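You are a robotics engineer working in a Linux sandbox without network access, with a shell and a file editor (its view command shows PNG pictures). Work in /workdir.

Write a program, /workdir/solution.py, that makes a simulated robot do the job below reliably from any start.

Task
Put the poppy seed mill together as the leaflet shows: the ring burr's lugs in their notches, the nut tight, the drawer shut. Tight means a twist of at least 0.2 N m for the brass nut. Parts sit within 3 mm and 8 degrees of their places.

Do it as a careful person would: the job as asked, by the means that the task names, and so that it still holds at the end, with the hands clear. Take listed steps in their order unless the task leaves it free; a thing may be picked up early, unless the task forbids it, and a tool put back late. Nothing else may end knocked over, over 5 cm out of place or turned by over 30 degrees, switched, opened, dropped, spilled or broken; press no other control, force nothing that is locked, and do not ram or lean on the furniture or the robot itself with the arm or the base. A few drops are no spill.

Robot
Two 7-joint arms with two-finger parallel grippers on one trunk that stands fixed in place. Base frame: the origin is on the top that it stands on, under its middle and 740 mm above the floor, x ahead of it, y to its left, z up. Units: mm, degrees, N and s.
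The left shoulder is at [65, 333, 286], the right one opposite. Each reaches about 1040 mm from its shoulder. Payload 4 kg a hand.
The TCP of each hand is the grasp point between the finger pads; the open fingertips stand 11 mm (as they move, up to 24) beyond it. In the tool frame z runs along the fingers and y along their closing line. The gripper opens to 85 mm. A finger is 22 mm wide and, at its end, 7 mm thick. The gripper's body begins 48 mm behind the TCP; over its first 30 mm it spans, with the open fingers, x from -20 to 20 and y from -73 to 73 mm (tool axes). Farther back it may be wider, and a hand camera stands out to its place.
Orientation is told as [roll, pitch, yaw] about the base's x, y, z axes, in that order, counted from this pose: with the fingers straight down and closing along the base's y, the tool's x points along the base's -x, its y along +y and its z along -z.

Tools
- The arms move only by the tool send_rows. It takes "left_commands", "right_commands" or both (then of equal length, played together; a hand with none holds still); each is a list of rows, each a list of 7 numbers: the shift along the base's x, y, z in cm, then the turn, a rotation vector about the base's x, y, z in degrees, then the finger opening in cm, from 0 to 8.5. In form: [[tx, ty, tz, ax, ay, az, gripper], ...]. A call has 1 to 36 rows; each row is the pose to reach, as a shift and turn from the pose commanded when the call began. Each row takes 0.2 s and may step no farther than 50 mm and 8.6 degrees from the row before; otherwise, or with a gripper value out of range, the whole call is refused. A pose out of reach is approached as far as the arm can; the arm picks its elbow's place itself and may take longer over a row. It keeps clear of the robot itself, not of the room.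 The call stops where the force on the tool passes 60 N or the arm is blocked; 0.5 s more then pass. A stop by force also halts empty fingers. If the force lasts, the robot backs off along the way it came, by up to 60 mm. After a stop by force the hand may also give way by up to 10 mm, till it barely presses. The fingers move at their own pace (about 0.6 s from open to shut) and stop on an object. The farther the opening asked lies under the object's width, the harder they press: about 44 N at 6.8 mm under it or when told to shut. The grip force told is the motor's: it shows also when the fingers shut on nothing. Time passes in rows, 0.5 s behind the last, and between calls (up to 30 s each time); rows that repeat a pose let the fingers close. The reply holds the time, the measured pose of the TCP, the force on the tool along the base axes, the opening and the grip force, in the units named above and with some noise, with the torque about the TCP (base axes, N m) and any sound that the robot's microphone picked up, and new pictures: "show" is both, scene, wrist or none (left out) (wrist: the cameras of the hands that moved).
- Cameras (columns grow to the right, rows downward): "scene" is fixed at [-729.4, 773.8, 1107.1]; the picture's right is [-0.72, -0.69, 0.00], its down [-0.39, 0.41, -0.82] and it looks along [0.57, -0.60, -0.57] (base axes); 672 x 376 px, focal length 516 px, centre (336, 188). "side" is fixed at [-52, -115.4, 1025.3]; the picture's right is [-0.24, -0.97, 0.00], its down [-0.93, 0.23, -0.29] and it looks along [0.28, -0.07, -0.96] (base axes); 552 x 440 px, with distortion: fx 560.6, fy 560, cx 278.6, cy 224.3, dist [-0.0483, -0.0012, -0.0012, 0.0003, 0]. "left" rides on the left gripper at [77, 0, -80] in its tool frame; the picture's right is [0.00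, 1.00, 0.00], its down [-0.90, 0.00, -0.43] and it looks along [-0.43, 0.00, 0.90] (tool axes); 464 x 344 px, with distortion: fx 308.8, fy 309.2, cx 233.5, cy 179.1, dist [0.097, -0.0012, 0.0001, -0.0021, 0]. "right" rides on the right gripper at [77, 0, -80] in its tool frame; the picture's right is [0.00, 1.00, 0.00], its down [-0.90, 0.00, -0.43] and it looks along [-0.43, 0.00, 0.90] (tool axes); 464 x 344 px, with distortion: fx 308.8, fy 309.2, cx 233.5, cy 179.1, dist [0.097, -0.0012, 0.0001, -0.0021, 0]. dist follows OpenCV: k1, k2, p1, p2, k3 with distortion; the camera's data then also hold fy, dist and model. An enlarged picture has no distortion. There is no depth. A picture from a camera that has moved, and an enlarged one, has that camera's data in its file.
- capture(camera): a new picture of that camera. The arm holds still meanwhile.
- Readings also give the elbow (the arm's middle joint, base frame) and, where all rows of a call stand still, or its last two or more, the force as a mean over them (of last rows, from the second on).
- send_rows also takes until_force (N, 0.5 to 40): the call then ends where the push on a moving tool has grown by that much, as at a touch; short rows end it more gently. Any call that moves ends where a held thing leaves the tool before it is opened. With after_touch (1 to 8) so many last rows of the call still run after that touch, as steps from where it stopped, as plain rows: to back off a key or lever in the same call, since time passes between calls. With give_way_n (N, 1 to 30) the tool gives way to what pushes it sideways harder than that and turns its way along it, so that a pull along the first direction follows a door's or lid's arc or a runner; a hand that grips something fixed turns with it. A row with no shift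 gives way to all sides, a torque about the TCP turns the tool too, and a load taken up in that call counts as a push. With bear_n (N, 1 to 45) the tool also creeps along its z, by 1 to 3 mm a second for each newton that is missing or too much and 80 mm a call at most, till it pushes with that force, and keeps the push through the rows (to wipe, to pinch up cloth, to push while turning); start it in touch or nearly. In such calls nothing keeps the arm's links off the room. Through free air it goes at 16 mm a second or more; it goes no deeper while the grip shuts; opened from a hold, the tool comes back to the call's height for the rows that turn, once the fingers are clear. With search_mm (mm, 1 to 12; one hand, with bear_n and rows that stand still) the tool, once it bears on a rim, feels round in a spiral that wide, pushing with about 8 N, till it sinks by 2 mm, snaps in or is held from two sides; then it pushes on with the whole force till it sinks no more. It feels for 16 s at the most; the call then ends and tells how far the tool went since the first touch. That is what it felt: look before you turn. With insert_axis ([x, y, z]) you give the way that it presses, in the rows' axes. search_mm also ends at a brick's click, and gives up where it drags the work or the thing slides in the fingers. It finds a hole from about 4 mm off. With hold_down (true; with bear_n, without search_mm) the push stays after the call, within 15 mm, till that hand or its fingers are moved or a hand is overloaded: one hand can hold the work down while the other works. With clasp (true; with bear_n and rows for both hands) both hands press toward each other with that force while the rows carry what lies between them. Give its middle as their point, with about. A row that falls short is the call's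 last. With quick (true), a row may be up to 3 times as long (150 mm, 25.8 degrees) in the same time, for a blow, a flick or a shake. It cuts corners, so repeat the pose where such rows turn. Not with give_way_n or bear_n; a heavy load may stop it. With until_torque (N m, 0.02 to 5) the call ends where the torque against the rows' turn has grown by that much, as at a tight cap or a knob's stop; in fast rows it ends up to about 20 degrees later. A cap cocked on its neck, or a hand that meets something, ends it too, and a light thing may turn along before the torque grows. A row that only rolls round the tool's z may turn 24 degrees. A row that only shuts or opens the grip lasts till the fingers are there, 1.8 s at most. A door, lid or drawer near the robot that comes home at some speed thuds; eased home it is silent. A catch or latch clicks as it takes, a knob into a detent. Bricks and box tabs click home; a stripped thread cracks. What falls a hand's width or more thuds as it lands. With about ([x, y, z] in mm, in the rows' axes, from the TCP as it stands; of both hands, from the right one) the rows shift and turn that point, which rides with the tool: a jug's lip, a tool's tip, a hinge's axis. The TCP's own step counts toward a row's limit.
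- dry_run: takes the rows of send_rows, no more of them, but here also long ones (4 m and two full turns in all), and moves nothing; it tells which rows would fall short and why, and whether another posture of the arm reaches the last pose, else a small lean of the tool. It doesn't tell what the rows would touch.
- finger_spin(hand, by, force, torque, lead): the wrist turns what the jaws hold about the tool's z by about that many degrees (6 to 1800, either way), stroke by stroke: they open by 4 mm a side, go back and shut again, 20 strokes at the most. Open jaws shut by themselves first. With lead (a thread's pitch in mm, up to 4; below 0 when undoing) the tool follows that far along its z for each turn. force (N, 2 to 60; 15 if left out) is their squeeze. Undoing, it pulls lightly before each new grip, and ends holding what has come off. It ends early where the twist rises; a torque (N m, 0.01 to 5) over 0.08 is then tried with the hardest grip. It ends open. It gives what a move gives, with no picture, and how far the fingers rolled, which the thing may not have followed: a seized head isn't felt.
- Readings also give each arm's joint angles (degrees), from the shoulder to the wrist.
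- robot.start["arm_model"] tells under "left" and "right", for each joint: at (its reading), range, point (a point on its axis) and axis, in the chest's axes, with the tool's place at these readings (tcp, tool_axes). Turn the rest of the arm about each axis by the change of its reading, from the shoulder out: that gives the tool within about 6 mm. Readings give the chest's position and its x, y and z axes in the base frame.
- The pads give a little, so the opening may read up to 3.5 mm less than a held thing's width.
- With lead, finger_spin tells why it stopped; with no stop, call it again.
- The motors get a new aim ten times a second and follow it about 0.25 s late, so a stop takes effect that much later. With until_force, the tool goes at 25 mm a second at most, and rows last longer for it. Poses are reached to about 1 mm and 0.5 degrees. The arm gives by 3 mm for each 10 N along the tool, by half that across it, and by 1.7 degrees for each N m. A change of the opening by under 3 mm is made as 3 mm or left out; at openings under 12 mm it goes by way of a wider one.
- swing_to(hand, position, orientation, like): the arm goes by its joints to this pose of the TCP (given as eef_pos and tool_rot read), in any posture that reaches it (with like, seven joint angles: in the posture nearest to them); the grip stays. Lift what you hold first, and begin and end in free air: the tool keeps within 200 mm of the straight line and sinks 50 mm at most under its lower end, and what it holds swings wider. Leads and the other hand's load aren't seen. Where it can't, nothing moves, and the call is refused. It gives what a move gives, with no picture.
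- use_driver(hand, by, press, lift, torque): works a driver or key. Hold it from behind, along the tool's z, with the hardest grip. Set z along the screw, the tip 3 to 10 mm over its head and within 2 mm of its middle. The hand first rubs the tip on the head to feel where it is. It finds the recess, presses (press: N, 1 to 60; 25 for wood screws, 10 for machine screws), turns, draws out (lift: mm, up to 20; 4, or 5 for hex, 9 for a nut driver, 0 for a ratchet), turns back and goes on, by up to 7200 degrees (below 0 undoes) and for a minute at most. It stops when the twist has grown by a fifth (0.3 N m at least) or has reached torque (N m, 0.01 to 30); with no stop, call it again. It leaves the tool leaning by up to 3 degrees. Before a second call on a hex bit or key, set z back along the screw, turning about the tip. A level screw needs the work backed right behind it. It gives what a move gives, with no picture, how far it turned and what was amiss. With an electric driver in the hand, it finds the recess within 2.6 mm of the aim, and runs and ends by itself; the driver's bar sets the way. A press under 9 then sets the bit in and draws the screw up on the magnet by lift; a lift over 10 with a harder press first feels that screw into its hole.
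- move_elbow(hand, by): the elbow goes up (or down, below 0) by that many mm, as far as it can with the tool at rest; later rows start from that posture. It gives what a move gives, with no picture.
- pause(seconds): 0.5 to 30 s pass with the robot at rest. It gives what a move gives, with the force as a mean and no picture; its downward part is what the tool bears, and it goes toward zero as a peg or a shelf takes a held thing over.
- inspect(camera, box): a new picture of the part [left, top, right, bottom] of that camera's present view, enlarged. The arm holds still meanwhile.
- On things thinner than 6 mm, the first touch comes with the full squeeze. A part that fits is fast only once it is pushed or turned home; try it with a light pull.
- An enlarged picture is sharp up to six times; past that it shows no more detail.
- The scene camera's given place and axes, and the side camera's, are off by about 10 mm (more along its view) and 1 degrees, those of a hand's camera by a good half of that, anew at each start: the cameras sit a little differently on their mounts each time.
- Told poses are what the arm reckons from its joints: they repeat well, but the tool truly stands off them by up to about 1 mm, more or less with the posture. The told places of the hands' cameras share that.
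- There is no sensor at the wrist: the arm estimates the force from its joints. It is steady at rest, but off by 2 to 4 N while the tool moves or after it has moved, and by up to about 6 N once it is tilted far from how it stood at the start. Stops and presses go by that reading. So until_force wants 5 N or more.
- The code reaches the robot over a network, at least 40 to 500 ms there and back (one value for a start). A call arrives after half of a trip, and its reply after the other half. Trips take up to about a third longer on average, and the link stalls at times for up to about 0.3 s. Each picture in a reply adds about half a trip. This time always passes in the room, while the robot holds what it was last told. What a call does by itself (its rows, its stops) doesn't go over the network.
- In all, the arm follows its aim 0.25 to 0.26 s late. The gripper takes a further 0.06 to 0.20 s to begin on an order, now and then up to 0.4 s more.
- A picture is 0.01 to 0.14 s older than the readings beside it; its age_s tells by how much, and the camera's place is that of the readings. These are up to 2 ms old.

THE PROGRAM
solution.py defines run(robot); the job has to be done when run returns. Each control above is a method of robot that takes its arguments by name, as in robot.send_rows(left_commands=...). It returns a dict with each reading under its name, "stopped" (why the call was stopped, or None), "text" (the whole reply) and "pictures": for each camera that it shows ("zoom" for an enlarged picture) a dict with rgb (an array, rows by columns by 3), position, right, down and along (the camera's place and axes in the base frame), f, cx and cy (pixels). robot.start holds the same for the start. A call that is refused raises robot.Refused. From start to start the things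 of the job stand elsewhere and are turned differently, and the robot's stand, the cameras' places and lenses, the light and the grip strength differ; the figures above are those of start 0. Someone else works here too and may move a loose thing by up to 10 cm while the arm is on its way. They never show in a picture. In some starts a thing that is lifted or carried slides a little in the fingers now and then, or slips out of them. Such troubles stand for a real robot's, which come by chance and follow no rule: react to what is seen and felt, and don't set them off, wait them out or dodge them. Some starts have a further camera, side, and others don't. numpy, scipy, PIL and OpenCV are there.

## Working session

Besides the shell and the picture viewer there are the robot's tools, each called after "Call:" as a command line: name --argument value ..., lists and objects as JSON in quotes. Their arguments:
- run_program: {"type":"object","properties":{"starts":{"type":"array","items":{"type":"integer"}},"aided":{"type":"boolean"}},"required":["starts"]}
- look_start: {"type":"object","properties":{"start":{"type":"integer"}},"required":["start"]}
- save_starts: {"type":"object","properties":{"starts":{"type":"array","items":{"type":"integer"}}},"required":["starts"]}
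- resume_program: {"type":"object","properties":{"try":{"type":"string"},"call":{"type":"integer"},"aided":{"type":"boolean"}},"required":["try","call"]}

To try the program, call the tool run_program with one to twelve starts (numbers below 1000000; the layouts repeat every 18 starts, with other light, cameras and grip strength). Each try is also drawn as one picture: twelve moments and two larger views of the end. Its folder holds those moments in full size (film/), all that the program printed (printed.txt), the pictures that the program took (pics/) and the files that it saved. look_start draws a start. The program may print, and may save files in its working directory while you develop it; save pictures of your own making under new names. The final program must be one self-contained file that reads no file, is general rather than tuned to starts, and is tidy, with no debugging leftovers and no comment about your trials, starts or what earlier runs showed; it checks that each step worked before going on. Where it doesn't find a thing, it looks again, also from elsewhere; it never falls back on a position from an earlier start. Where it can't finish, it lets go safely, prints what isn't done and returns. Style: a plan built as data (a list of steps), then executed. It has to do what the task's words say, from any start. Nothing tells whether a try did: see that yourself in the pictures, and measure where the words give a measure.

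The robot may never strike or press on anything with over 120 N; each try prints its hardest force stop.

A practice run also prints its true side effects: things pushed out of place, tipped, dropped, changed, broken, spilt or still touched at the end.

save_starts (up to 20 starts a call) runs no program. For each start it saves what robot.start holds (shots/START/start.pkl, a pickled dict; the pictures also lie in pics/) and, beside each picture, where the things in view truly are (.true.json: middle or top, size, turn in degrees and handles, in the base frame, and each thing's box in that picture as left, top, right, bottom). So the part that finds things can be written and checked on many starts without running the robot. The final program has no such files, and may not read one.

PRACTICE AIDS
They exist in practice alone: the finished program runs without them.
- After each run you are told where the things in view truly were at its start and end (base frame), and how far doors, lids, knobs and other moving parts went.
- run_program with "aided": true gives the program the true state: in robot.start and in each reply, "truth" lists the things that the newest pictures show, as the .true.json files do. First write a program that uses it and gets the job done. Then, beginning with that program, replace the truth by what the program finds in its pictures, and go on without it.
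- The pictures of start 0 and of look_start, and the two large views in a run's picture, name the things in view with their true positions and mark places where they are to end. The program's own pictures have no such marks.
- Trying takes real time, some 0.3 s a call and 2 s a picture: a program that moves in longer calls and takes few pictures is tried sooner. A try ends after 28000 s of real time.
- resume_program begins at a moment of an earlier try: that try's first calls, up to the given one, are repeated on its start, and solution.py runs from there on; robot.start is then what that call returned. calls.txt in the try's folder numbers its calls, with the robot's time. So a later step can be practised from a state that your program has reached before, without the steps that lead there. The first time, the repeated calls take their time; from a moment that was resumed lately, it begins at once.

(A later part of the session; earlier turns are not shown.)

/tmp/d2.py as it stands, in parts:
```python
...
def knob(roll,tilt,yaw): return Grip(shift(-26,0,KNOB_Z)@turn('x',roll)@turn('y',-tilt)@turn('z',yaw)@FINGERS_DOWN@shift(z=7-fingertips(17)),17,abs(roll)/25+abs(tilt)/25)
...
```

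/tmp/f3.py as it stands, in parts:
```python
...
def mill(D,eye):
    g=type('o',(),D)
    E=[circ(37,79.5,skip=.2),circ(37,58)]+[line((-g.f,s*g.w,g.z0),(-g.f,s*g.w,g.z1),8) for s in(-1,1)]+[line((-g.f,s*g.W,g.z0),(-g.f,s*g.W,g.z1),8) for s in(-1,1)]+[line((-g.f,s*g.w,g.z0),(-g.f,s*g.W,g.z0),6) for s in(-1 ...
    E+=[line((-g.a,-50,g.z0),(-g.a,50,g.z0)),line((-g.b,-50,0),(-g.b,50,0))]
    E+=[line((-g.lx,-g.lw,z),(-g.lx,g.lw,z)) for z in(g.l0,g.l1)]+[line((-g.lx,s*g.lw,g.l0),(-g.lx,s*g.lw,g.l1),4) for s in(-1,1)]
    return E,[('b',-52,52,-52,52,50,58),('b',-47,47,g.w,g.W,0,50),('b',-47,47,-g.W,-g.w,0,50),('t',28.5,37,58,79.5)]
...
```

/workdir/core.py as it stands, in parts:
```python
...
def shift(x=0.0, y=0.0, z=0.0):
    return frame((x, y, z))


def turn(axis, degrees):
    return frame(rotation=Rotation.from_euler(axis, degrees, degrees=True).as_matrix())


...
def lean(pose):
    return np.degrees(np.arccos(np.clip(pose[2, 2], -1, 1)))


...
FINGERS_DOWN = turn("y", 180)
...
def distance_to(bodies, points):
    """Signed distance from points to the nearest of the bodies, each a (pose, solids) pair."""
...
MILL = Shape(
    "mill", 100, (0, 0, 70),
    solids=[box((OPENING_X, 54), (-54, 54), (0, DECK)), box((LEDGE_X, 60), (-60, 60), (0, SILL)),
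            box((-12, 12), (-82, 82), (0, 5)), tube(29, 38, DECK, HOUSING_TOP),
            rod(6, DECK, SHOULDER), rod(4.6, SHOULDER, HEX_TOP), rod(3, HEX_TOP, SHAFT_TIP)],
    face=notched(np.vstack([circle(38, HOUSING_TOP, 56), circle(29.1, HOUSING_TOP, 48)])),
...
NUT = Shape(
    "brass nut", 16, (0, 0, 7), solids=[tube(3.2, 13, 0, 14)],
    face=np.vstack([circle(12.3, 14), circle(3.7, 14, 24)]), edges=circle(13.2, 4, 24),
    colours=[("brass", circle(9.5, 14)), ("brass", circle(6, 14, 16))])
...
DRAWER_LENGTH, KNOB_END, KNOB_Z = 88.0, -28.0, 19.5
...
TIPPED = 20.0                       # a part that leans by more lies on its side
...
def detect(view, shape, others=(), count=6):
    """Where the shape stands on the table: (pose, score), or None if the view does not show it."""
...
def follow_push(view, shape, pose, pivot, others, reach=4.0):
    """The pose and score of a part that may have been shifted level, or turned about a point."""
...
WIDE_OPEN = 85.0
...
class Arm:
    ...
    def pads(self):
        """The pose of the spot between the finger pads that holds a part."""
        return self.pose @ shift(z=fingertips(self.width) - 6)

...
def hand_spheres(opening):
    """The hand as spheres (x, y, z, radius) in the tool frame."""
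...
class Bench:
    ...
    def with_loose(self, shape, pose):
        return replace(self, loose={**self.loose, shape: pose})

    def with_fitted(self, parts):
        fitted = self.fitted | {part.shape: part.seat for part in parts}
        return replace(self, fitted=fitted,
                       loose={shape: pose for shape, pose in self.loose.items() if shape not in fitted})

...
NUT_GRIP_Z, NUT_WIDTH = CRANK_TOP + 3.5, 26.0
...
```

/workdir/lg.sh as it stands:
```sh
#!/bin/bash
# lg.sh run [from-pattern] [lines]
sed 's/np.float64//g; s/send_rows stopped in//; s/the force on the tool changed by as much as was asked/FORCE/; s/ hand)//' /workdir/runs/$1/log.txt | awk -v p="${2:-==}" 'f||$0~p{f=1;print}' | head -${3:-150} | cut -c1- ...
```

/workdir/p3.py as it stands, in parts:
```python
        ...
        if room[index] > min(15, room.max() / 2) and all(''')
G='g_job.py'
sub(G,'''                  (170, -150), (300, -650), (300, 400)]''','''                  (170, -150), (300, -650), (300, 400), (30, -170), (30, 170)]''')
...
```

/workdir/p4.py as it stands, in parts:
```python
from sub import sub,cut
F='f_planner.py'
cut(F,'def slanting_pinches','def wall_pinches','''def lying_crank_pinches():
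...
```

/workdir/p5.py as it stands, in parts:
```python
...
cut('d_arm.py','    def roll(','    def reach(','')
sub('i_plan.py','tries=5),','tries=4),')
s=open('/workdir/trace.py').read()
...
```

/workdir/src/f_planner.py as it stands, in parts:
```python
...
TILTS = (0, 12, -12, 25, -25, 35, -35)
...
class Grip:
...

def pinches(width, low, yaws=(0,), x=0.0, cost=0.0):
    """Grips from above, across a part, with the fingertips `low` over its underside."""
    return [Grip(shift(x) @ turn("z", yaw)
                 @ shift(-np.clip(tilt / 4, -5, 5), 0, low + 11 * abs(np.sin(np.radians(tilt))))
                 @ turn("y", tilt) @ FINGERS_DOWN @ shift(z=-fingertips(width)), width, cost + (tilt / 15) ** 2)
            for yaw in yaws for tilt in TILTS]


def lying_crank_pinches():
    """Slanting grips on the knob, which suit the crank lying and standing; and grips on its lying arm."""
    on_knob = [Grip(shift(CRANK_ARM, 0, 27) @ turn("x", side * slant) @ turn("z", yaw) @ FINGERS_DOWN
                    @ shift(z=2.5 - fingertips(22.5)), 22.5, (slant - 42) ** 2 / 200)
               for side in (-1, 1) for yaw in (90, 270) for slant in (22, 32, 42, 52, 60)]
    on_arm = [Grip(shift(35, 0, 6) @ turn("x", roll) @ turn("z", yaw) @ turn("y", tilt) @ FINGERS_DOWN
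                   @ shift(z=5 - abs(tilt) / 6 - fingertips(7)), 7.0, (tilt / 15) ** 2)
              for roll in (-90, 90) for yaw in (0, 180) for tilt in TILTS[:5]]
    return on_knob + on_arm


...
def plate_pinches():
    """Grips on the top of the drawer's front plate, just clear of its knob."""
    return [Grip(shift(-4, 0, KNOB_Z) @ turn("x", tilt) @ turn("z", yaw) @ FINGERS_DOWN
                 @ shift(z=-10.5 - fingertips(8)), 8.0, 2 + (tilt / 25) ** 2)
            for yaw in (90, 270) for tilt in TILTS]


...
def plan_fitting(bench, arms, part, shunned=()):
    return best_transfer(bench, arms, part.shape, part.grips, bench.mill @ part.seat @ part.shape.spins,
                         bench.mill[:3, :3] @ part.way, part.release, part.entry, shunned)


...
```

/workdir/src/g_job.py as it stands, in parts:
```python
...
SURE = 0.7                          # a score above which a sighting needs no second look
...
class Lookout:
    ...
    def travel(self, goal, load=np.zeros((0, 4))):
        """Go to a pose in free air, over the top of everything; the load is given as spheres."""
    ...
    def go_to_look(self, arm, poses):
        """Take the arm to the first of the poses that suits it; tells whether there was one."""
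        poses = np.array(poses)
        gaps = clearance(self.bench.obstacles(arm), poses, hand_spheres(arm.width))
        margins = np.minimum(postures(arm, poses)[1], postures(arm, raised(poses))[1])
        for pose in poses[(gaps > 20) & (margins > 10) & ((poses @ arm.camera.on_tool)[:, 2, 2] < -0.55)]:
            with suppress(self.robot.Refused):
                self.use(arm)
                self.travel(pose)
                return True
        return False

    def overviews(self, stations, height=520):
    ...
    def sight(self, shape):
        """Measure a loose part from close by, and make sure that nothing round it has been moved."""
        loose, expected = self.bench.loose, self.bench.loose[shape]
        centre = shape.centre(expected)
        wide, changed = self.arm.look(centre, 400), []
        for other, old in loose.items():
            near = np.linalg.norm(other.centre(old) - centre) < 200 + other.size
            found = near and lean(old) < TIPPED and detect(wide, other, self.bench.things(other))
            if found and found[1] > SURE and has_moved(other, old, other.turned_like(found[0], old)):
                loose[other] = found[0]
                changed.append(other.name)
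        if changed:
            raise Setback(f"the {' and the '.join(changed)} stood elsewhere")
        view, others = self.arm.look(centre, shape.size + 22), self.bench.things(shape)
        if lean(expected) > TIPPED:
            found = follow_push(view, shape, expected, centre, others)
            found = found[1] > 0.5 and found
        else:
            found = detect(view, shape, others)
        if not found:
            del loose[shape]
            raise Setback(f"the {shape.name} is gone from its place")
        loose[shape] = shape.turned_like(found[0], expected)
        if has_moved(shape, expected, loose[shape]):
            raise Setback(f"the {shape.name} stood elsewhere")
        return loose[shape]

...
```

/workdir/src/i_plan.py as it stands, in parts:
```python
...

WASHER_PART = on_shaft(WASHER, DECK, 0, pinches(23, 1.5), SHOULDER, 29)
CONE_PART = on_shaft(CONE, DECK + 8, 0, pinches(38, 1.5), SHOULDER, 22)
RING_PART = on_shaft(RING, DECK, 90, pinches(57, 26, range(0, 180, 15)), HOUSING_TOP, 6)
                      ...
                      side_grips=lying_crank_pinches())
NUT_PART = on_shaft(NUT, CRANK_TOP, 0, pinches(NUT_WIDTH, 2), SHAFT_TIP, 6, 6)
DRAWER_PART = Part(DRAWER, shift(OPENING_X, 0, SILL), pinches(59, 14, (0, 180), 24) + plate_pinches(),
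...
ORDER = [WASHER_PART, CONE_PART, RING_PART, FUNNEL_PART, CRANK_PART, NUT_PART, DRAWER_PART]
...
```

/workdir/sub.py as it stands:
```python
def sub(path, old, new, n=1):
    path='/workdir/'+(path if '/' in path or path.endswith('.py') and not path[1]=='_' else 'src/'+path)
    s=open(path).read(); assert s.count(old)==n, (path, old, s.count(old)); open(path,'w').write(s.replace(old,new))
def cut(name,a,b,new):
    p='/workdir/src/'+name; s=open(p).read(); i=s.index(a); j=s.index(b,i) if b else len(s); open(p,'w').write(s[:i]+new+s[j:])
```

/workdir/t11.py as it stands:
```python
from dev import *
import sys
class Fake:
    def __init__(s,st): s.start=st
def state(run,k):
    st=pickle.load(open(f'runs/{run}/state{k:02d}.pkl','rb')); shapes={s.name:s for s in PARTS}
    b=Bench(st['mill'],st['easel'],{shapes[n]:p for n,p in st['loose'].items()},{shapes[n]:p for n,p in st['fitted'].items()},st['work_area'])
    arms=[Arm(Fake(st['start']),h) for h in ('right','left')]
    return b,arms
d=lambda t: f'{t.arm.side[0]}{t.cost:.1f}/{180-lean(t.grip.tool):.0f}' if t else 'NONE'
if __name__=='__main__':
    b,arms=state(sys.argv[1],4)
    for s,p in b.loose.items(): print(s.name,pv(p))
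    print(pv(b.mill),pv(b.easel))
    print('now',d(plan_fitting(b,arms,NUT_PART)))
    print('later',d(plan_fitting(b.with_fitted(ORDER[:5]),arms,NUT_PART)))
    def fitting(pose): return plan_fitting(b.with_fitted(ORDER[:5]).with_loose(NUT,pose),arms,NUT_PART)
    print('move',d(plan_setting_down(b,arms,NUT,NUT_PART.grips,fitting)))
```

View /workdir/v/a.png

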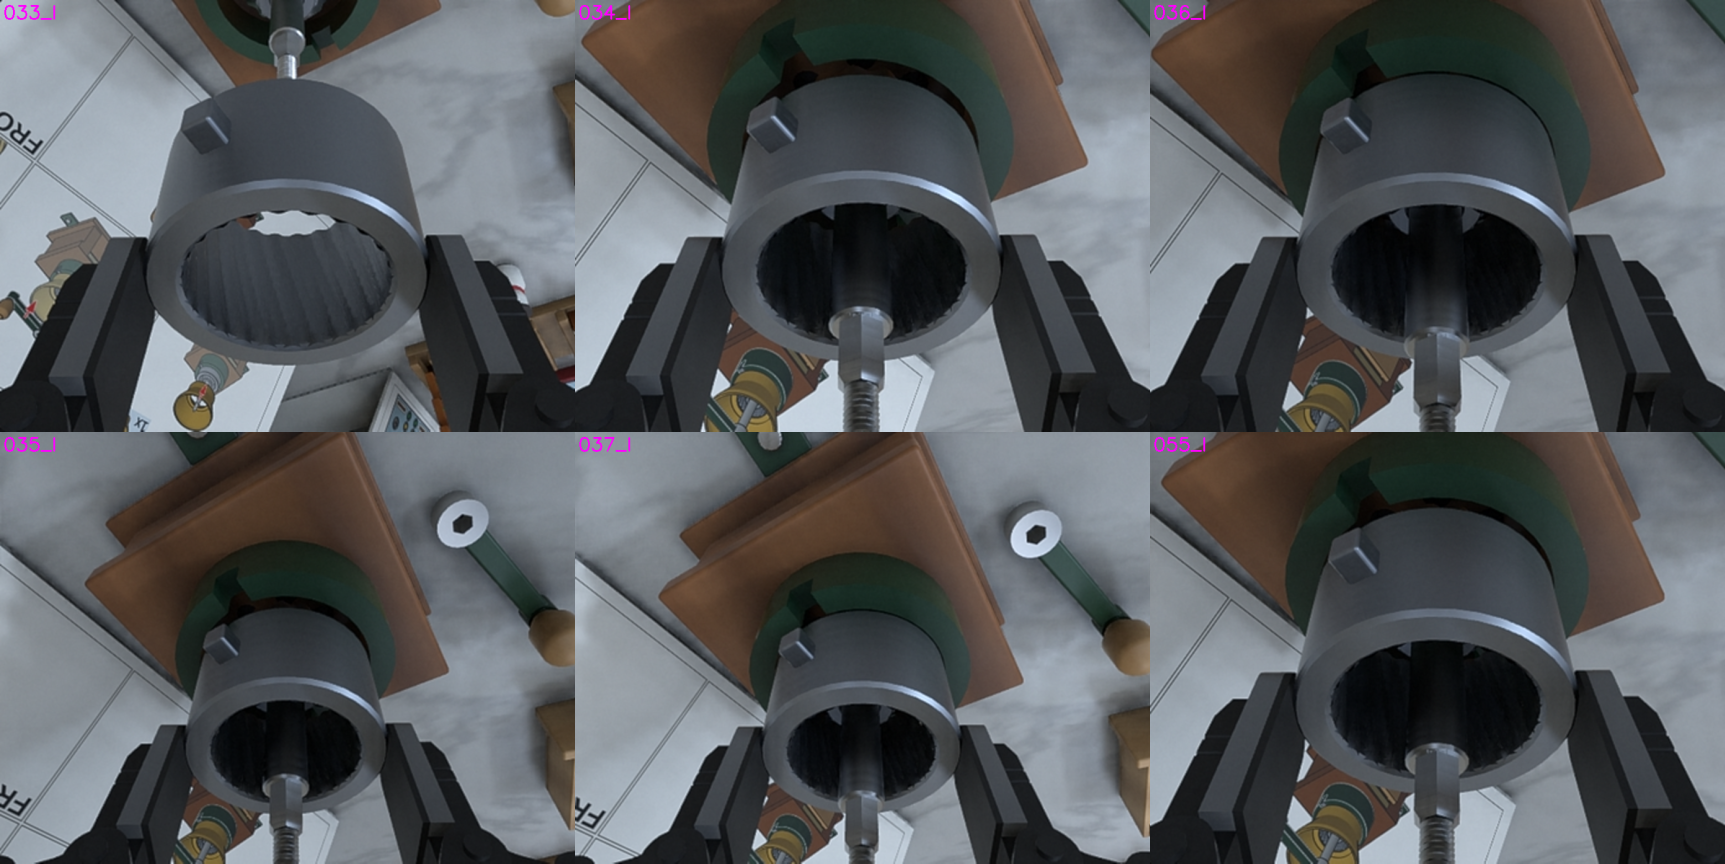

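```bash
cd /workdir && cp -r src src_030 && cat > e2.py <<'E'
from sub import sub,cut
sub('f_planner.py','''def lying_crank_pinches():''','''def round_pinches(width, low):
    """Grips on a small round part; where room is short, it may lie off the middle of the pads."""
    return pinches(width, low) + [grip for x in (-4, 4)
                                  for grip in pinches(width, low, x=x, cost=1.5, tilts=(0, 6, -6, 12, -12))]


def lying_crank_pinches():''')
sub('f_planner.py','def pinches(width, low, yaws=(0,), x=0.0, cost=0.0):','def pinches(width, low, yaws=(0,), x=0.0, cost=0.0, tilts=TILTS):')
sub('f_planner.py','''width, cost + (tilt / 15) ** 2)
            for yaw in yaws for tilt in TILTS]''','''width, cost + (tilt / 15) ** 2)
            for yaw in yaws for tilt in tilts]''')
sub('f_planner.py','''    """Grips on the top of the drawer's front plate, just clear of its knob."""
    return [Grip(shift(-4, 0, KNOB_Z) @ turn("x", tilt) @ turn("z", yaw) @ FINGERS_DOWN''','''    """Grips on the top of the drawer's front plate, just clear of its knob and its side walls."""
    return [Grip(shift(-4, 0, KNOB_Z) @ turn("x", tilt) @ shift(y=tilt / 10) @ turn("z", yaw) @ FINGERS_DOWN''')
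sub('i_plan.py','pinches(23, 1.5)','round_pinches(23, 1.5)')
sub('i_plan.py','pinches(38, 1.5)','round_pinches(38, 1.5)')
sub('i_plan.py','pinches(NUT_WIDTH, 2)','round_pinches(NUT_WIDTH, 2)')
sub('g_job.py','''        if lean(expected) > TIPPED:
            found = follow_push(view, shape, expected, centre, others)
            found = found[1] > 0.5 and found
        else:
            found = detect(view, shape, others)
        if not found:
''','''        found = lean(expected) < TIPPED and detect(view, shape, others)
        if not found or found[1] < SURE:
            found = max(filter(None, [found, follow_push(view, shape, expected, centre, others)]),
                        key=lambda item: item[1])
        if found[1] < 0.5:
''')
sub('g_job.py','hand_spheres(arm.width))\n        margins','hand_spheres(WIDE_OPEN))\n        margins')
sub('g_job.py','''                self.travel(pose)
                return True''','''                self.travel(pose)
                if arm.opening < WIDE_OPEN - 3:
                    arm.grip(WIDE_OPEN)
                return True''')
E
python3 e2.py && ./b.sh && python3 t11.py 030_start365 && cat > t13.py <<'E'
from t11 import *
import time
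b,arms=state('030_start365',4)
for s in list(b.loose):
    if s is not NUT: del b.loose[s]
for name,bb in (('bare',b),('later',b.with_fitted(ORDER[:5]))):
  print(name)
  for y in (0,-33,-60,-80,-100,-130):
    row=[]
    for x in (-110,-90,-72,-40,0,40,73.5,76,85,92):
        p=b.mill@shift(x,y)
        if distance_to([(b.mill,MILL.solids)],(p[:3,3]+[0,0,3])[None])[0]<13.4: row.append('   -   '); continue
        row.append('%7s'%d(plan_fitting(bb.with_loose(NUT,p),arms,NUT_PART)))
    print(y,' '.join(row),flush=True)
E
time python3 t13.py
```

```text
seed drawer [151.15, -36.25, -0.02, 0.0, 0.0, -70.79]
brass funnel [316.04, 81.7, 0.0, 0.0, 0.0, 0.0]
ring burr [174.98, -310.93, 0.0, 0.0, 0.0, 17.36]
crank [475.77, -279.24, 0.0, 0.0, 0.0, -137.38]
cone burr [281.53, -345.87, -0.0, 0.0, 0.0, 0.0]
brass nut [494.54, -178.75, 0.0, 0.0, 0.0, 0.0]
thrust washer [360.57, -216.99, 0.0, 0.0, 0.0, 0.0]
[419.9, -145.77, 0.0, 0.0, 0.0, 0.02] [108.0, 0.0, 0.0, 0.0, 0.0, -2.5]
now r6.1/0
later NONE
move r6.4/0
bare
0  l0.5/0  l0.5/0  l2.9/6    -       -       -     r5.4/0  r4.8/0  r4.8/6  r4.9/6
-33  l0.5/0  l0.5/0  l2.9/6    -       -       -     r5.4/0  r4.4/0 r4.0/12  r4.1/6
-60  l0.5/0  l0.5/0  l0.7/0    -       -       -     r1.3/0  r2.1/6  r2.9/6  r4.9/6
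-80  l0.5/0  l0.5/0  l0.5/0  l4.8/0    -     r4.3/0 r1.1/12  r0.5/0  r3.2/0  r5.8/6
-100  l0.5/0  l0.5/0  l0.5/0  l0.6/0  r0.3/0  r0.0/0  r0.5/0  r0.3/0 r3.1/12 r6.6/12
-130  l0.5/0  l0.6/0 r0.7/12 r0.6/12  r0.1/0  r0.0/0 r0.7/12 r0.6/12  r2.8/6 l11.0/35
later
0 l1.1/12 l3.3/25 l5.7/25    -       -       -       NONE    NONE    NONE    NONE
-33  l0.7/0 l2.5/12 l5.2/25    -       -       -       NONE    NONE    NONE    NONE
-60  l0.5/0 l1.1/12 l3.4/25    -       -       -    r7.6/25 r9.0/25    NONE    NONE
-80  l0.5/0  l0.5/0 l1.3/12 r8.4/25    -    r7.4/25  r3.6/0  r4.4/0  r6.7/6  r5.8/6
-100  l0.5/0  l0.5/0  l1.0/0 r3.0/12 r6.5/25 r1.9/12  r2.2/0  r3.2/0  r4.0/6  r6.7/6
-130  l0.5/0  l0.6/0  l0.9/0 r0.8/12  r0.4/0  r0.0/0 r0.7/12 r0.6/12  r2.8/6    NONE
real	1m30.133s
user	1m26.501s
sys	0m3.808s
```

Call:
run_program --starts '[372,373,374,375,376,377,378,379,380,381,382,383]'

```text
start 372: the program ran to its end; ended at 1140 s after 427 calls; force stops 0; side effects: none; picture: runs/031_start372/film.png
truly, at the start (base frame, mm): thrust washer middle [351.0, -209.0, 4.0], turned 50.0 degrees; cone burr middle [267.0, -76.0, 13.0], turned -180.0 degrees; ring burr middle [451.0, -317.0, 17.0], turned 16.0 degrees; brass funnel middle [428.0, -22.0, 20.0], turned 37.0 degrees; crank middle [272.0, -216.0, 21.0], turned 148.0 degrees; seed drawer middle [193.0, 81.0, 19.0], turned -22.0 degrees; brass nut middle [318.0, -36.0, 7.0], turned -94.0 degrees; leaflet middle [626.0, -136.0, 133.0], turned -87.0 degrees; sugar snowman middle [410.0, 175.0, 24.0], turned -90.0 degrees
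truly, at the end (base frame, mm): thrust washer middle [420.0, -146.0, 62.0], turned 74.0 degrees; cone burr middle [420.0, -145.0, 79.0], turned -151.0 degrees; ring burr middle [420.0, -145.0, 75.0], turned -91.0 degrees; brass funnel middle [420.0, -145.0, 102.0], turned -9.0 degrees; crank middle [420.0, -183.0, 148.0], turned -91.0 degrees; seed drawer middle [400.0, -144.0, 27.0], turned -90.0 degrees; brass nut middle [420.0, -145.0, 147.0], turned -119.0 degrees; iced cake board middle [370.0, 465.0, 11.0], turned -90.0 degrees
#84 t255 put the cone burr on the shaft: the cone burr stood elsewhere
#90 t278 put the cone burr on the shaft: the cone burr stood elsewhere
#424 t1122 The mill is put together.

start 373: the program ran to its end; ended at 1220 s after 492 calls; force stops 0; side effects: none; picture: runs/031_start373/film.png
truly, at the start (base frame, mm): thrust washer middle [461.0, -154.0, 4.0], turned -20.0 degrees; cone burr middle [480.0, -469.0, 13.0], turned -49.0 degrees; ring burr middle [343.0, -359.0, 17.0], turned 33.0 degrees; brass funnel middle [449.0, -58.0, 20.0], turned 72.0 degrees; crank middle [139.0, -213.0, 21.0], turned -78.0 degrees; seed drawer middle [322.0, -209.0, 19.0], turned 170.0 degrees; brass nut middle [485.0, -380.0, 7.0], turned 153.0 degrees; gingerbread tree middle [460.0, 165.0, 50.0], turned -90.0 degrees; sugar snowman middle [410.0, 75.0, 24.0], turned -90.0 degrees; gingerbread tree middle [502.0, 165.0, 50.0], turned -90.0 degrees; gingerbread man middle [418.0, 165.0, 44.0], turned -90.0 degrees; gingerbread fence middle [376.0, 165.0, 29.0], turned -90.0 degrees; leaflet middle [634.0, -233.0, 133.0], turned -91.0 degrees; gingerbread fence middle [334.0, 165.0, 29.0], turned -90.0 degrees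; biscuit rack middle [418.0, 165.0, 10.0], turned -90.0 degrees
truly, at the end (base frame, mm): thrust washer middle [420.0, -245.0, 62.0], turned -10.0 degrees; cone burr middle [420.0, -245.0, 79.0], turned -14.0 degrees; ring burr middle [420.0, -245.0, 75.0], turned 90.0 degrees; brass funnel middle [421.0, -245.0, 102.0], turned 72.0 degrees; crank middle [419.0, -283.0, 148.0], turned -91.0 degrees; seed drawer middle [400.0, -245.0, 27.0], turned -90.0 degrees; brass nut middle [420.0, -245.0, 147.0], turned 142.0 degrees; gingerbread roof middle [265.0, 572.0, 10.0], turned -90.0 degrees; biscuit rack middle [435.0, 605.0, 10.0], turned -90.0 degrees; iced cake board middle [370.0, 365.0, 11.0], turned -90.0 degrees
#206 t470 put the crank on the shaft's hexagon: the crank slipped out of the fingers
#227 t517 put the crank on the shaft's hexagon: the crank slipped out of the fingers
#408 t1007 put the drawer in its opening: the seed drawer has slid in the fingers
#428 t1048 put the drawer in its opening: the seed drawer slipped out of the fingers
#489 t1202 The mill is put together.

start 374: the program ran to its end; ended at 1072 s after 416 calls; force stops 0; side effects: none; picture: runs/031_start374/film.png
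truly, at the start (base frame, mm): thrust washer middle [316.0, -19.0, 4.0], turned -18.0 degrees; cone burr middle [483.0, -340.0, 13.0], turned -96.0 degrees; ring burr middle [206.0, -324.0, 17.0], turned 73.0 degrees; brass funnel middle [435.0, 30.0, 20.0], turned -17.0 degrees; crank middle [311.0, -223.0, 21.0], turned 1.0 degrees; seed drawer middle [203.0, -85.0, 19.0], turned -173.0 degrees; brass nut middle [317.0, -121.0, 7.0], turned -146.0 degrees; sugar snowman middle [410.0, 125.0, 24.0], turned -90.0 degrees; leaflet middle [638.0, -193.0, 133.0], turned -90.0 degrees; gingerbread tree middle [460.0, 215.0, 50.0], turned -90.0 degrees; gingerbread tree middle [502.0, 215.0, 50.0], turned -90.0 degrees; gingerbread man middle [418.0, 215.0, 44.0], turned -90.0 degrees; gingerbread fence middle [376.0, 215.0, 29.0], turned -90.0 degrees; biscuit rack middle [418.0, 215.0, 10.0], turned -90.0 degrees; gingerbread fence middle [334.0, 215.0, 29.0], turned -90.0 degrees; green gumdrop middle [275.0, 126.0, 9.0], turned -90.0 degrees
truly, at the end (base frame, mm): thrust washer middle [420.0, -195.0, 62.0], turned -20.0 degrees; cone burr middle [420.0, -195.0, 79.0], turned -88.0 degrees; ring burr middle [420.0, -195.0, 75.0], turned 90.0 degrees; brass funnel middle [420.0, -196.0, 102.0], turned -32.0 degrees; crank middle [419.0, -233.0, 148.0], turned -92.0 degrees; seed drawer middle [400.0, -195.0, 27.0], turned -90.0 degrees; brass nut middle [420.0, -195.0, 147.0], turned -170.0 degrees; iced cake board middle [370.0, 415.0, 11.0], turned -90.0 degrees
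#413 t1053 The mill is put together.

start 375: the program ran to its end; ended at 799 s after 430 calls; force stops 0; side effects: mill nut on the floor; picture: runs/031_start375/film.png
truly, at the start (base frame, mm): thrust washer middle [461.0, -27.0, 4.0], turned 102.0 degrees; cone burr middle [232.0, -347.0, 13.0], turned 164.0 degrees; ring burr middle [451.0, -310.0, 17.0], turned 118.0 degrees; brass funnel middle [342.0, 77.0, 20.0], turned -76.0 degrees; crank middle [240.0, -253.0, 21.0], turned 26.0 degrees; seed drawer middle [179.0, -70.0, 19.0], turned -153.0 degrees; brass nut middle [371.0, -262.0, 7.0], turned -131.0 degrees; leaflet middle [610.0, -180.0, 133.0], turned -88.0 degrees
truly, at the end (base frame, mm): thrust washer middle [421.0, -145.0, 62.0], turned 74.0 degrees; cone burr middle [420.0, -145.0, 79.0], turned -164.0 degrees; ring burr middle [421.0, -145.0, 75.0], turned 91.0 degrees; brass funnel middle [421.0, -146.0, 102.0], turned -105.0 degrees; crank middle [420.0, -184.0, 145.0], turned -90.0 degrees; seed drawer middle [179.0, -70.0, 19.0], turned -153.0 degrees; brass nut middle [197.0, -47.0, -733.0], turned 125.0 degrees; iced cake board middle [370.0, 465.0, 11.0], turned -90.0 degrees
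#172 t353 set the ring burr's lugs in their notches: the ring burr slipped out of the fingers
#319 t628 put the nut on the thread: the left arm was stopped: stopped in row 8 (left hand): the held thing left the tool; the commanded pose is now the measured one
#426 t788 put the nut on the thread: the brass nut is not in sight
#428 t792 Not done: put the nut on the thread; screw the nut tight; put the drawer in its opening; push the drawer shut.

start 376: the program ran to its end; ended at 1018 s after 447 calls; force stops 0; side effects: none; picture: runs/031_start376/film.png
truly, at the start (base frame, mm): thrust washer middle [346.0, -80.0, 4.0], turned 53.0 degrees; cone burr middle [218.0, -165.0, 13.0], turned 4.0 degrees; ring burr middle [225.0, -320.0, 17.0], turned 31.0 degrees; brass funnel middle [368.0, 17.0, 20.0], turned 9.0 degrees; crank middle [303.0, -133.0, 21.0], turned -169.0 degrees; seed drawer middle [181.0, 23.0, 19.0], turned 12.0 degrees; brass nut middle [380.0, -311.0, 7.0], turned 144.0 degrees; leaflet middle [612.0, -161.0, 133.0], turned -89.0 degrees; sugar snowman middle [410.0, 175.0, 24.0], turned -90.0 degrees
truly, at the end (base frame, mm): thrust washer middle [420.0, -145.0, 62.0], turned 83.0 degrees; cone burr middle [420.0, -145.0, 79.0], turned 14.0 degrees; ring burr middle [420.0, -145.0, 75.0], turned 90.0 degrees; brass funnel middle [420.0, -145.0, 102.0], turned -35.0 degrees; crank middle [420.0, -183.0, 148.0], turned -91.0 degrees; seed drawer middle [400.0, -145.0, 27.0], turned -90.0 degrees; brass nut middle [420.0, -145.0, 147.0], turned 135.0 degrees; iced cake board middle [370.0, 465.0, 11.0], turned -90.0 degrees; biscuit rack middle [435.0, 705.0, 10.0], turned -90.0 degrees
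#154 t353 set the funnel on the ring burr: the crank stood elsewhere
#170 t382 set the funnel on the ring burr: the left arm was stopped: stopped in row 7 (left hand): the held thing left the tool; the commanded pose is now the measured one
#444 t1000 The mill is put together.

start 377: the program ran to its end; ended at 1194 s after 523 calls; force stops 0; side effects: none; picture: runs/031_start377/film.png
truly, at the start (base frame, mm): thrust washer middle [197.0, -199.0, 4.0], turned 140.0 degrees; cone burr middle [103.0, -149.0, 13.0], turned -80.0 degrees; ring burr middle [342.0, -282.0, 17.0], turned 127.0 degrees; brass funnel middle [260.0, 7.0, 20.0], turned -52.0 degrees; crank middle [204.0, -144.0, 21.0], turned 177.0 degrees; seed drawer middle [110.0, 15.0, 19.0], turned 164.0 degrees; brass nut middle [233.0, -352.0, 7.0], turned -111.0 degrees; leaflet middle [535.0, -155.0, 133.0], turned -88.0 degrees; sugar snowman middle [310.0, 175.0, 24.0], turned -90.0 degrees; gingerbread tree middle [402.0, 265.0, 50.0], turned -90.0 degrees; gingerbread tree middle [360.0, 265.0, 50.0], turned -90.0 degrees
truly, at the end (base frame, mm): thrust washer middle [320.0, -145.0, 62.0], turned 165.0 degrees; cone burr middle [320.0, -145.0, 79.0], turned -42.0 degrees; ring burr middle [320.0, -145.0, 75.0], turned 89.0 degrees; brass funnel middle [320.0, -145.0, 102.0], turned -82.0 degrees; crank middle [319.0, -183.0, 148.0], turned -92.0 degrees; seed drawer middle [300.0, -145.0, 27.0], turned -90.0 degrees; brass nut middle [320.0, -145.0, 147.0], turned -122.0 degrees; leaflet middle [534.0, 465.0, 133.0], turned -90.0 degrees; iced cake board middle [270.0, 465.0, 11.0], turned -90.0 degrees
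#51 t164 put the thrust washer on the shaft: the crank stood elsewhere
#57 t185 put the thrust washer on the shaft: the crank stood elsewhere
#191 t400 set the ring burr's lugs in their notches: the ring burr has slid in the fingers
#284 t580 put the crank on the shaft's hexagon: the left arm was stopped: stopped in row 6 (left hand): the held thing left the tool; the commanded pose is now the measured one
#520 t1175 The mill is put together.

start 378: the program ran to its end; ended at 942 s after 395 calls; force stops 0; side effects: none; picture: runs/031_start378/film.png
truly, at the start (base frame, mm): thrust washer middle [379.0, -335.0, 4.0], turned -123.0 degrees; cone burr middle [280.0, -238.0, 13.0], turned -98.0 degrees; ring burr middle [193.0, -147.0, 17.0], turned -103.0 degrees; brass funnel middle [252.0, 70.0, 20.0], turned 27.0 degrees; crank middle [192.0, -341.0, 21.0], turned -68.0 degrees; seed drawer middle [126.0, 41.0, 19.0], turned -173.0 degrees; brass nut middle [221.0, -59.0, 7.0], turned 55.0 degrees; leaflet middle [537.0, -134.0, 133.0], turned -90.0 degrees; sugar snowman middle [310.0, 175.0, 24.0], turned -90.0 degrees; gingerbread tree middle [402.0, 265.0, 50.0], turned -90.0 degrees; gingerbread tree middle [360.0, 265.0, 50.0], turned -90.0 degrees
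truly, at the end (base frame, mm): thrust washer middle [320.0, -145.0, 62.0], turned -112.0 degrees; cone burr middle [320.0, -145.0, 79.0], turned -89.0 degrees; ring burr middle [320.0, -146.0, 75.0], turned -91.0 degrees; brass funnel middle [320.0, -145.0, 102.0], turned -19.0 degrees; crank middle [319.0, -183.0, 148.0], turned -92.0 degrees; seed drawer middle [300.0, -146.0, 27.0], turned -90.0 degrees; brass nut middle [320.0, -145.0, 147.0], turned 31.0 degrees; gingerbread wall middle [314.0, 705.0, 40.0], turned -90.0 degrees; leaflet middle [534.0, 465.0, 133.0], turned -90.0 degrees; iced cake board middle [270.0, 465.0, 11.0], turned -90.0 degrees; biscuit rack middle [335.0, 705.0, 10.0], turned -90.0 degrees; gingerbread roof middle [165.0, 672.0, 10.0], turned -90.0 degrees
#392 t924 The mill is put together.

start 379: the program ran to its end; ended at 972 s after 427 calls; force stops 0; side effects: none; picture: runs/031_start379/film.png
truly, at the start (base frame, mm): thrust washer middle [323.0, -367.0, 4.0], turned -26.0 degrees; cone burr middle [352.0, -312.0, 13.0], turned 93.0 degrees; ring burr middle [271.0, -165.0, 17.0], turned 0.0 degrees; brass funnel middle [448.0, 78.0, 20.0], turned 79.0 degrees; crank middle [151.0, -161.0, 21.0], turned -136.0 degrees; seed drawer middle [245.0, 3.0, 19.0], turned -23.0 degrees; brass nut middle [411.0, -249.0, 7.0], turned 21.0 degrees; leaflet middle [634.0, -179.0, 133.0], turned -90.0 degrees; sugar snowman middle [410.0, 175.0, 24.0], turned -90.0 degrees; gingerbread tree middle [502.0, 265.0, 50.0], turned -90.0 degrees; gingerbread tree middle [460.0, 265.0, 50.0], turned -90.0 degrees; gingerbread man middle [418.0, 265.0, 44.0], turned -90.0 degrees
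truly, at the end (base frame, mm): thrust washer middle [420.0, -145.0, 62.0], turned 3.0 degrees; cone burr middle [420.0, -145.0, 79.0], turned 110.0 degrees; ring burr middle [420.0, -145.0, 75.0], turned 91.0 degrees; brass funnel middle [421.0, -145.0, 102.0], turned 64.0 degrees; crank middle [420.0, -183.0, 148.0], turned -91.0 degrees; seed drawer middle [400.0, -145.0, 27.0], turned -90.0 degrees; brass nut middle [420.0, -145.0, 147.0], turned 54.0 degrees; gingerbread wall middle [414.0, 705.0, 40.0], turned -90.0 degrees; iced cake board middle [370.0, 465.0, 11.0], turned -90.0 degrees; biscuit rack middle [435.0, 705.0, 10.0], turned -90.0 degrees
#123 t297 set the ring burr's lugs in their notches: the fingers did not get round the ring burr
#424 t953 The mill is put together.

start 380: the program ran to its end; ended at 1083 s after 418 calls; force stops 0; side effects: none; picture: runs/031_start380/film.png
truly, at the start (base frame, mm): thrust washer middle [281.0, -293.0, 4.0], turned -115.0 degrees; cone burr middle [315.0, -144.0, 13.0], turned 155.0 degrees; ring burr middle [177.0, -185.0, 17.0], turned -178.0 degrees; brass funnel middle [414.0, 43.0, 20.0], turned -31.0 degrees; crank middle [404.0, -291.0, 21.0], turned 126.0 degrees; seed drawer middle [136.0, -24.0, 19.0], turned 63.0 degrees; brass nut middle [298.0, -54.0, 7.0], turned 84.0 degrees; leaflet middle [631.0, -112.0, 133.0], turned -91.0 degrees
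truly, at the end (base frame, mm): thrust washer middle [420.0, -145.0, 62.0], turned -94.0 degrees; cone burr middle [420.0, -145.0, 79.0], turned 175.0 degrees; ring burr middle [420.0, -145.0, 75.0], turned -91.0 degrees; brass funnel middle [421.0, -145.0, 102.0], turned -32.0 degrees; crank middle [419.0, -183.0, 148.0], turned -92.0 degrees; seed drawer middle [400.0, -146.0, 27.0], turned -90.0 degrees; brass nut middle [420.0, -145.0, 147.0], turned 41.0 degrees; gingerbread wall middle [414.0, 705.0, 40.0], turned -90.0 degrees; gingerbread roof middle [265.0, 672.0, 10.0], turned -90.0 degrees; iced cake board middle [370.0, 465.0, 11.0], turned -90.0 degrees; biscuit rack middle [435.0, 705.0, 10.0], turned -90.0 degrees
#415 t1064 The mill is put together.

start 381: the program ran to its end; ended at 1208 s after 503 calls; force stops 0; side effects: none; picture: runs/031_start381/film.png
truly, at the start (base frame, mm): thrust washer middle [160.0, -401.0, 4.0], turned 147.0 degrees; cone burr middle [381.0, -421.0, 13.0], turned 156.0 degrees; ring burr middle [425.0, -338.0, 17.0], turned 103.0 degrees; brass funnel middle [388.0, -18.0, 20.0], turned -112.0 degrees; crank middle [230.0, -243.0, 21.0], turned -12.0 degrees; seed drawer middle [225.0, -13.0, 19.0], turned -120.0 degrees; brass nut middle [214.0, -326.0, 7.0], turned 131.0 degrees; leaflet middle [581.0, -223.0, 133.0], turned -88.0 degrees; sugar snowman middle [360.0, 125.0, 24.0], turned -90.0 degrees; gingerbread tree middle [452.0, 215.0, 50.0], turned -90.0 degrees; gingerbread tree middle [410.0, 215.0, 50.0], turned -90.0 degrees; gingerbread man middle [368.0, 215.0, 44.0], turned -90.0 degrees; biscuit rack middle [368.0, 215.0, 10.0], turned -90.0 degrees; gingerbread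 fence middle [326.0, 215.0, 29.0], turned -90.0 degrees
truly, at the end (base frame, mm): thrust washer middle [370.0, -195.0, 62.0], turned -177.0 degrees; cone burr middle [370.0, -196.0, 79.0], turned -155.0 degrees; ring burr middle [370.0, -195.0, 75.0], turned 90.0 degrees; brass funnel middle [369.0, -195.0, 102.0], turned -159.0 degrees; crank middle [370.0, -233.0, 148.0], turned -91.0 degrees; seed drawer middle [350.0, -194.0, 27.0], turned -90.0 degrees; brass nut middle [370.0, -195.0, 147.0], turned 120.0 degrees; iced cake board middle [320.0, 415.0, 11.0], turned -90.0 degrees; leaflet middle [584.0, 415.0, 133.0], turned -90.0 degrees
#209 t432 set the ring burr's lugs in their notches: the ring burr does not go in
#500 t1189 The mill is put together.

start 382: the program ran to its end; ended at 1144 s after 505 calls; force stops 0; side effects: none; picture: runs/031_start382/film.png
truly, at the start (base frame, mm): thrust washer middle [205.0, -295.0, 4.0], turned -94.0 degrees; cone burr middle [214.0, -231.0, 13.0], turned 33.0 degrees; ring burr middle [345.0, -290.0, 17.0], turned 102.0 degrees; brass funnel middle [316.0, 23.0, 20.0], turned 62.0 degrees; crank middle [26.0, -121.0, 21.0], turned 139.0 degrees; seed drawer middle [123.0, 47.0, 19.0], turned -20.0 degrees; brass nut middle [193.0, -343.0, 7.0], turned 73.0 degrees; leaflet middle [532.0, -164.0, 133.0], turned -91.0 degrees; sugar snowman middle [310.0, 175.0, 24.0], turned -90.0 degrees; gingerbread tree middle [402.0, 265.0, 50.0], turned -90.0 degrees
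truly, at the end (base frame, mm): thrust washer middle [320.0, -146.0, 62.0], turned 119.0 degrees; cone burr middle [320.0, -145.0, 79.0], turned 48.0 degrees; ring burr middle [320.0, -145.0, 75.0], turned 90.0 degrees; brass funnel middle [320.0, -146.0, 102.0], turned 30.0 degrees; crank middle [320.0, -183.0, 148.0], turned -91.0 degrees; seed drawer middle [300.0, -144.0, 27.0], turned -90.0 degrees; brass nut middle [320.0, -145.0, 147.0], turned 64.0 degrees; leaflet middle [534.0, 465.0, 133.0], turned -90.0 degrees; iced cake board middle [270.0, 465.0, 11.0], turned -90.0 degrees
#63 t182 put the thrust washer on the shaft: the thrust washer has slid in the fingers
#392 t897 put the drawer in its opening: the seed drawer has slid in the fingers
#412 t931 put the drawer in its opening: the seed drawer slipped out of the fingers
#441 t984 put the drawer in its opening: the seed drawer has slid in the fingers
#502 t1126 The mill is put together.

start 383: the program ran to its end; ended at 1142 s after 445 calls; force stops 0; side effects: none; picture: runs/031_start383/film.png
truly, at the start (base frame, mm): thrust washer middle [361.0, -215.0, 4.0], turned 128.0 degrees; cone burr middle [282.0, -344.0, 13.0], turned 54.0 degrees; ring burr middle [175.0, -310.0, 17.0], turned -162.0 degrees; brass funnel middle [316.0, 83.0, 20.0], turned -90.0 degrees; crank middle [447.0, -303.0, 21.0], turned -138.0 degrees; seed drawer middle [161.0, -63.0, 19.0], turned -161.0 degrees; brass nut middle [495.0, -177.0, 7.0], turned 133.0 degrees; leaflet middle [630.0, -69.0, 133.0], turned -91.0 degrees; sugar snowman middle [410.0, 175.0, 24.0], turned -90.0 degrees
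truly, at the end (base frame, mm): thrust washer middle [420.0, -145.0, 62.0], turned 143.0 degrees; cone burr middle [420.0, -145.0, 79.0], turned 66.0 degrees; ring burr middle [420.0, -146.0, 75.0], turned -90.0 degrees; brass funnel middle [420.0, -146.0, 102.0], turned -105.0 degrees; crank middle [419.0, -183.0, 148.0], turned -91.0 degrees; seed drawer middle [400.0, -146.0, 27.0], turned -90.0 degrees; brass nut middle [420.0, -145.0, 147.0], turned 65.0 degrees; gingerbread wall middle [414.0, 705.0, 40.0], turned -90.0 degrees; gingerbread roof middle [265.0, 672.0, 10.0], turned -90.0 degrees; iced cake board middle [370.0, 465.0, 11.0], turned -90.0 degrees; biscuit rack middle [435.0, 705.0, 10.0], turned -90.0 degrees
#376 t947 put the drawer in its opening: the fingers did not get round the seed drawer
#442 t1122 The mill is put together.
```

```bash
cd /workdir; ./lg.sh 031_start375 'put the nut on' 22; sed -n 312,324p runs/031_start375/calls.txt; echo; ./lg.sh 031_start372 'put the cone' 22; echo;  ./lg.sh 031_start377 'put the thrust' 24; echo; ./lg.sh 031_start379 'ring burr.s' 14; echo; ./lg.sh 031_start383 'put the drawer' 16
```

```text
== #305 t599 put the nut on the thread cpu 91
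take #305 t599 brass nut left cost 0.4 lean 0
  detect 073_l brass nut ([371.0, -262.6, 0.0, 0.0], 0.96)
  detect 074_l brass nut ([370.8, -262.7, 0.0, 0.0], 0.95)
  push 075_l brass nut [0.1, -0.1, 0.0] 0.96
  slide 076_l brass nut [0.2, -0.0, 0.0, 0.0, -0.0, 0.0] 0.96 w 26.5
  taken #318 t624 w 26.5 34.1 in hand [0.9, -0.6, -0.1, 0.0, 0.0, -0.2]
    #319 send_rows heard: thud, thud | stopped in row 8 (left: the held thing left the tool; the commanded pose is now the measured one
!! #319 t628 put the nut on the thread: the left arm was stopped: stopped in row 8 (left: the held thing left the tool; the commanded pose is now the measured one
    #320 send_rows heard: thud, thud
    #321 send_rows heard: thud
  mill 077_l [0.1, -0.2, -0.0, 0.0, 0.0, 0.1]
  along 077_l brass nut [0.6, -0.5, 139.6, -0.1, 1.1, 0.1] 0.07
  detect 078_l brass nut None
  detect 079_l brass nut ([645.3, -219.5, 0.0, 0.0], 0.42)
  detect 080_l brass nut None
  detect 081_l brass nut ([662.0, -221.4, -0.0, 0.0], 0.41)
  detect 082_l brass nut None
  detect 083_l brass nut ([272.4, 225.7, -0.0, 0.0], 0.35)
  detect 084_l brass nut None
  detect 085_l brass nut None
  detect 086_l brass nut None
312 617.0 s send_rows
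313 618.0 s send_rows
314 620.5 s send_rows
315 622.1 s send_rows
316 622.3 s inspect
317 624.5 s send_rows
318 624.8 s inspect
319 627.5 s send_rows
320 628.4 s send_rows
321 630.5 s send_rows
322 639.8 s swing_to
323 640.0 s inspect
324 644.5 s swing_to

== #79 t235 put the cone burr on the shaft cpu 52
take #79 t235 cone burr left cost 0.0 lean 0
  detect 020_l seed drawer None
  detect 020_l brass funnel None
  detect 020_l crank None
  detect 020_l cone burr ([217.8, -76.0, -0.0, 0.0], 0.85)
  detect 020_l brass nut ([316.5, -36.7, 0.0, 0.0], 0.66)
!! #84 t255 put the cone burr on the shaft: the cone burr stood elsewhere
take #86 t263 cone burr left cost 0.0 lean 0
  detect 021_l seed drawer None
  detect 021_l brass funnel None
  detect 021_l crank None
  detect 021_l cone burr ([207.1, -75.6, -0.0, 0.0], 0.91)
  detect 021_l brass nut None
!! #90 t278 put the cone burr on the shaft: the cone burr stood elsewhere
take #92 t285 cone burr left cost 0.0 lean 0
  detect 022_l seed drawer None
  detect 022_l brass funnel None
  detect 022_l crank None
  detect 022_l cone burr ([207.9, -76.0, 0.0, 0.0], 0.8)
  detect 022_l brass nut ([319.5, -35.4, 0.0, 0.0], 0.82)
  detect 023_l cone burr ([207.6, -76.1, 0.0, 0.0], 0.85)

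== #47 t146 put the thrust washer on the shaft cpu 46
take #47 t146 thrust washer left cost 0.0 lean 0
  detect 012_l seed drawer None
  detect 012_l brass funnel None
  detect 012_l ring burr None
  detect 012_l crank ([225.1, -122.7, 0.0, 161.4], 0.89)
  detect 012_l cone burr ([102.4, -149.6, 0.0, 0.0], 0.82)
  detect 012_l brass nut None
  detect 012_l thrust washer ([196.4, -199.9, 0.0, 0.0], 0.93)
!! #51 t164 put the thrust washer on the shaft: the crank stood elsewhere
take #53 t172 thrust washer left cost 0.0 lean 0
  detect 013_l seed drawer None
  detect 013_l brass funnel None
  detect 013_l ring burr None
  detect 013_l crank ([214.2, -110.9, -0.0, 151.6], 0.91)
  detect 013_l cone burr None
  detect 013_l brass nut ([232.2, -352.5, 0.0, 0.0], 0.87)
  detect 013_l thrust washer ([196.6, -199.8, 0.0, 0.0], 0.96)
!! #57 t185 put the thrust washer on the shaft: the crank stood elsewhere
take #59 t195 thrust washer left cost 0.0 lean 0
  detect 014_l seed drawer None
  detect 014_l brass funnel None
  detect 014_l ring burr None
  detect 014_l crank None

== #113 t272 set the ring burr's lugs in their notches cpu 64
take #113 t272 ring burr left cost 0.9 lean 12
  detect 028_l seed drawer None
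  detect 028_l ring burr ([272.2, -166.5, 0.0, 179.3], 0.81)
  detect 028_l crank ([179.1, -136.1, 0.0, -137.9], 0.91)
  detect 028_l brass nut None
  detect 029_l ring burr ([271.7, -166.6, 0.0, -0.7], 0.86)
    #122  row 9 (left: FORCE
!! #123 t297 set the ring burr's lugs in their notches: the fingers did not get round the ring burr
  mill 030_l [-0.2, -0.2, 0.1, 0.0, 0.0, -0.0]
  along 030_l ring burr [-0.2, -0.1, 58.4, 0.4, -1.0, 113.3] 0.12
  detect 031_l ring burr ([317.6, -138.0, 0.0, 3.6], 0.78)
take #135 t312 ring burr left cost 0.9 lean 12
  detect 032_l seed drawer None

== #364 t916 put the drawer in its opening cpu 92
take #364 t916 seed drawer left cost 2.7 lean 0
  detect 065_l seed drawer ([151.1, -35.1, 0.0, -70.7], 0.89)
  detect 066_l seed drawer ([151.2, -35.0, 0.0, -70.8], 0.9)
    #375  row 9 (left: FORCE
!! #376 t947 put the drawer in its opening: the fingers did not get round the seed drawer
  mill 067_l [0.4, -0.4, 0.1, 0.0, 0.0, 0.1]
  along 067_l seed drawer [-46.6, -0.0, 8.0, -0.5, -8.0, 0.1] 0.0
  detect 068_l seed drawer ([108.6, 16.1, 0.0, -71.6], 0.92)
take #388 t976 seed drawer right cost 7.2 lean 25
  detect 069_r seed drawer ([108.2, 16.2, -0.0, -71.4], 0.95)
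  detect 070_r seed drawer ([108.1, 16.2, -0.0, -71.5], 0.96)
  push 071_r seed drawer [0.5, -0.6, 0.2] 0.87
  slide 072_r seed drawer [0.2, -0.3, 0.0, 0.1, 0.0, -0.1] 0.87 w 8.0
  taken #405 t1021 w 8.0 40.6 in hand [-0.3, 0.3, -0.3, 0.2, 0.3, 0.3]
  slide 073_r seed drawer [0.5, -0.4, -0.0, -0.1, -0.0, -0.1] 0.89 w 8.0
```

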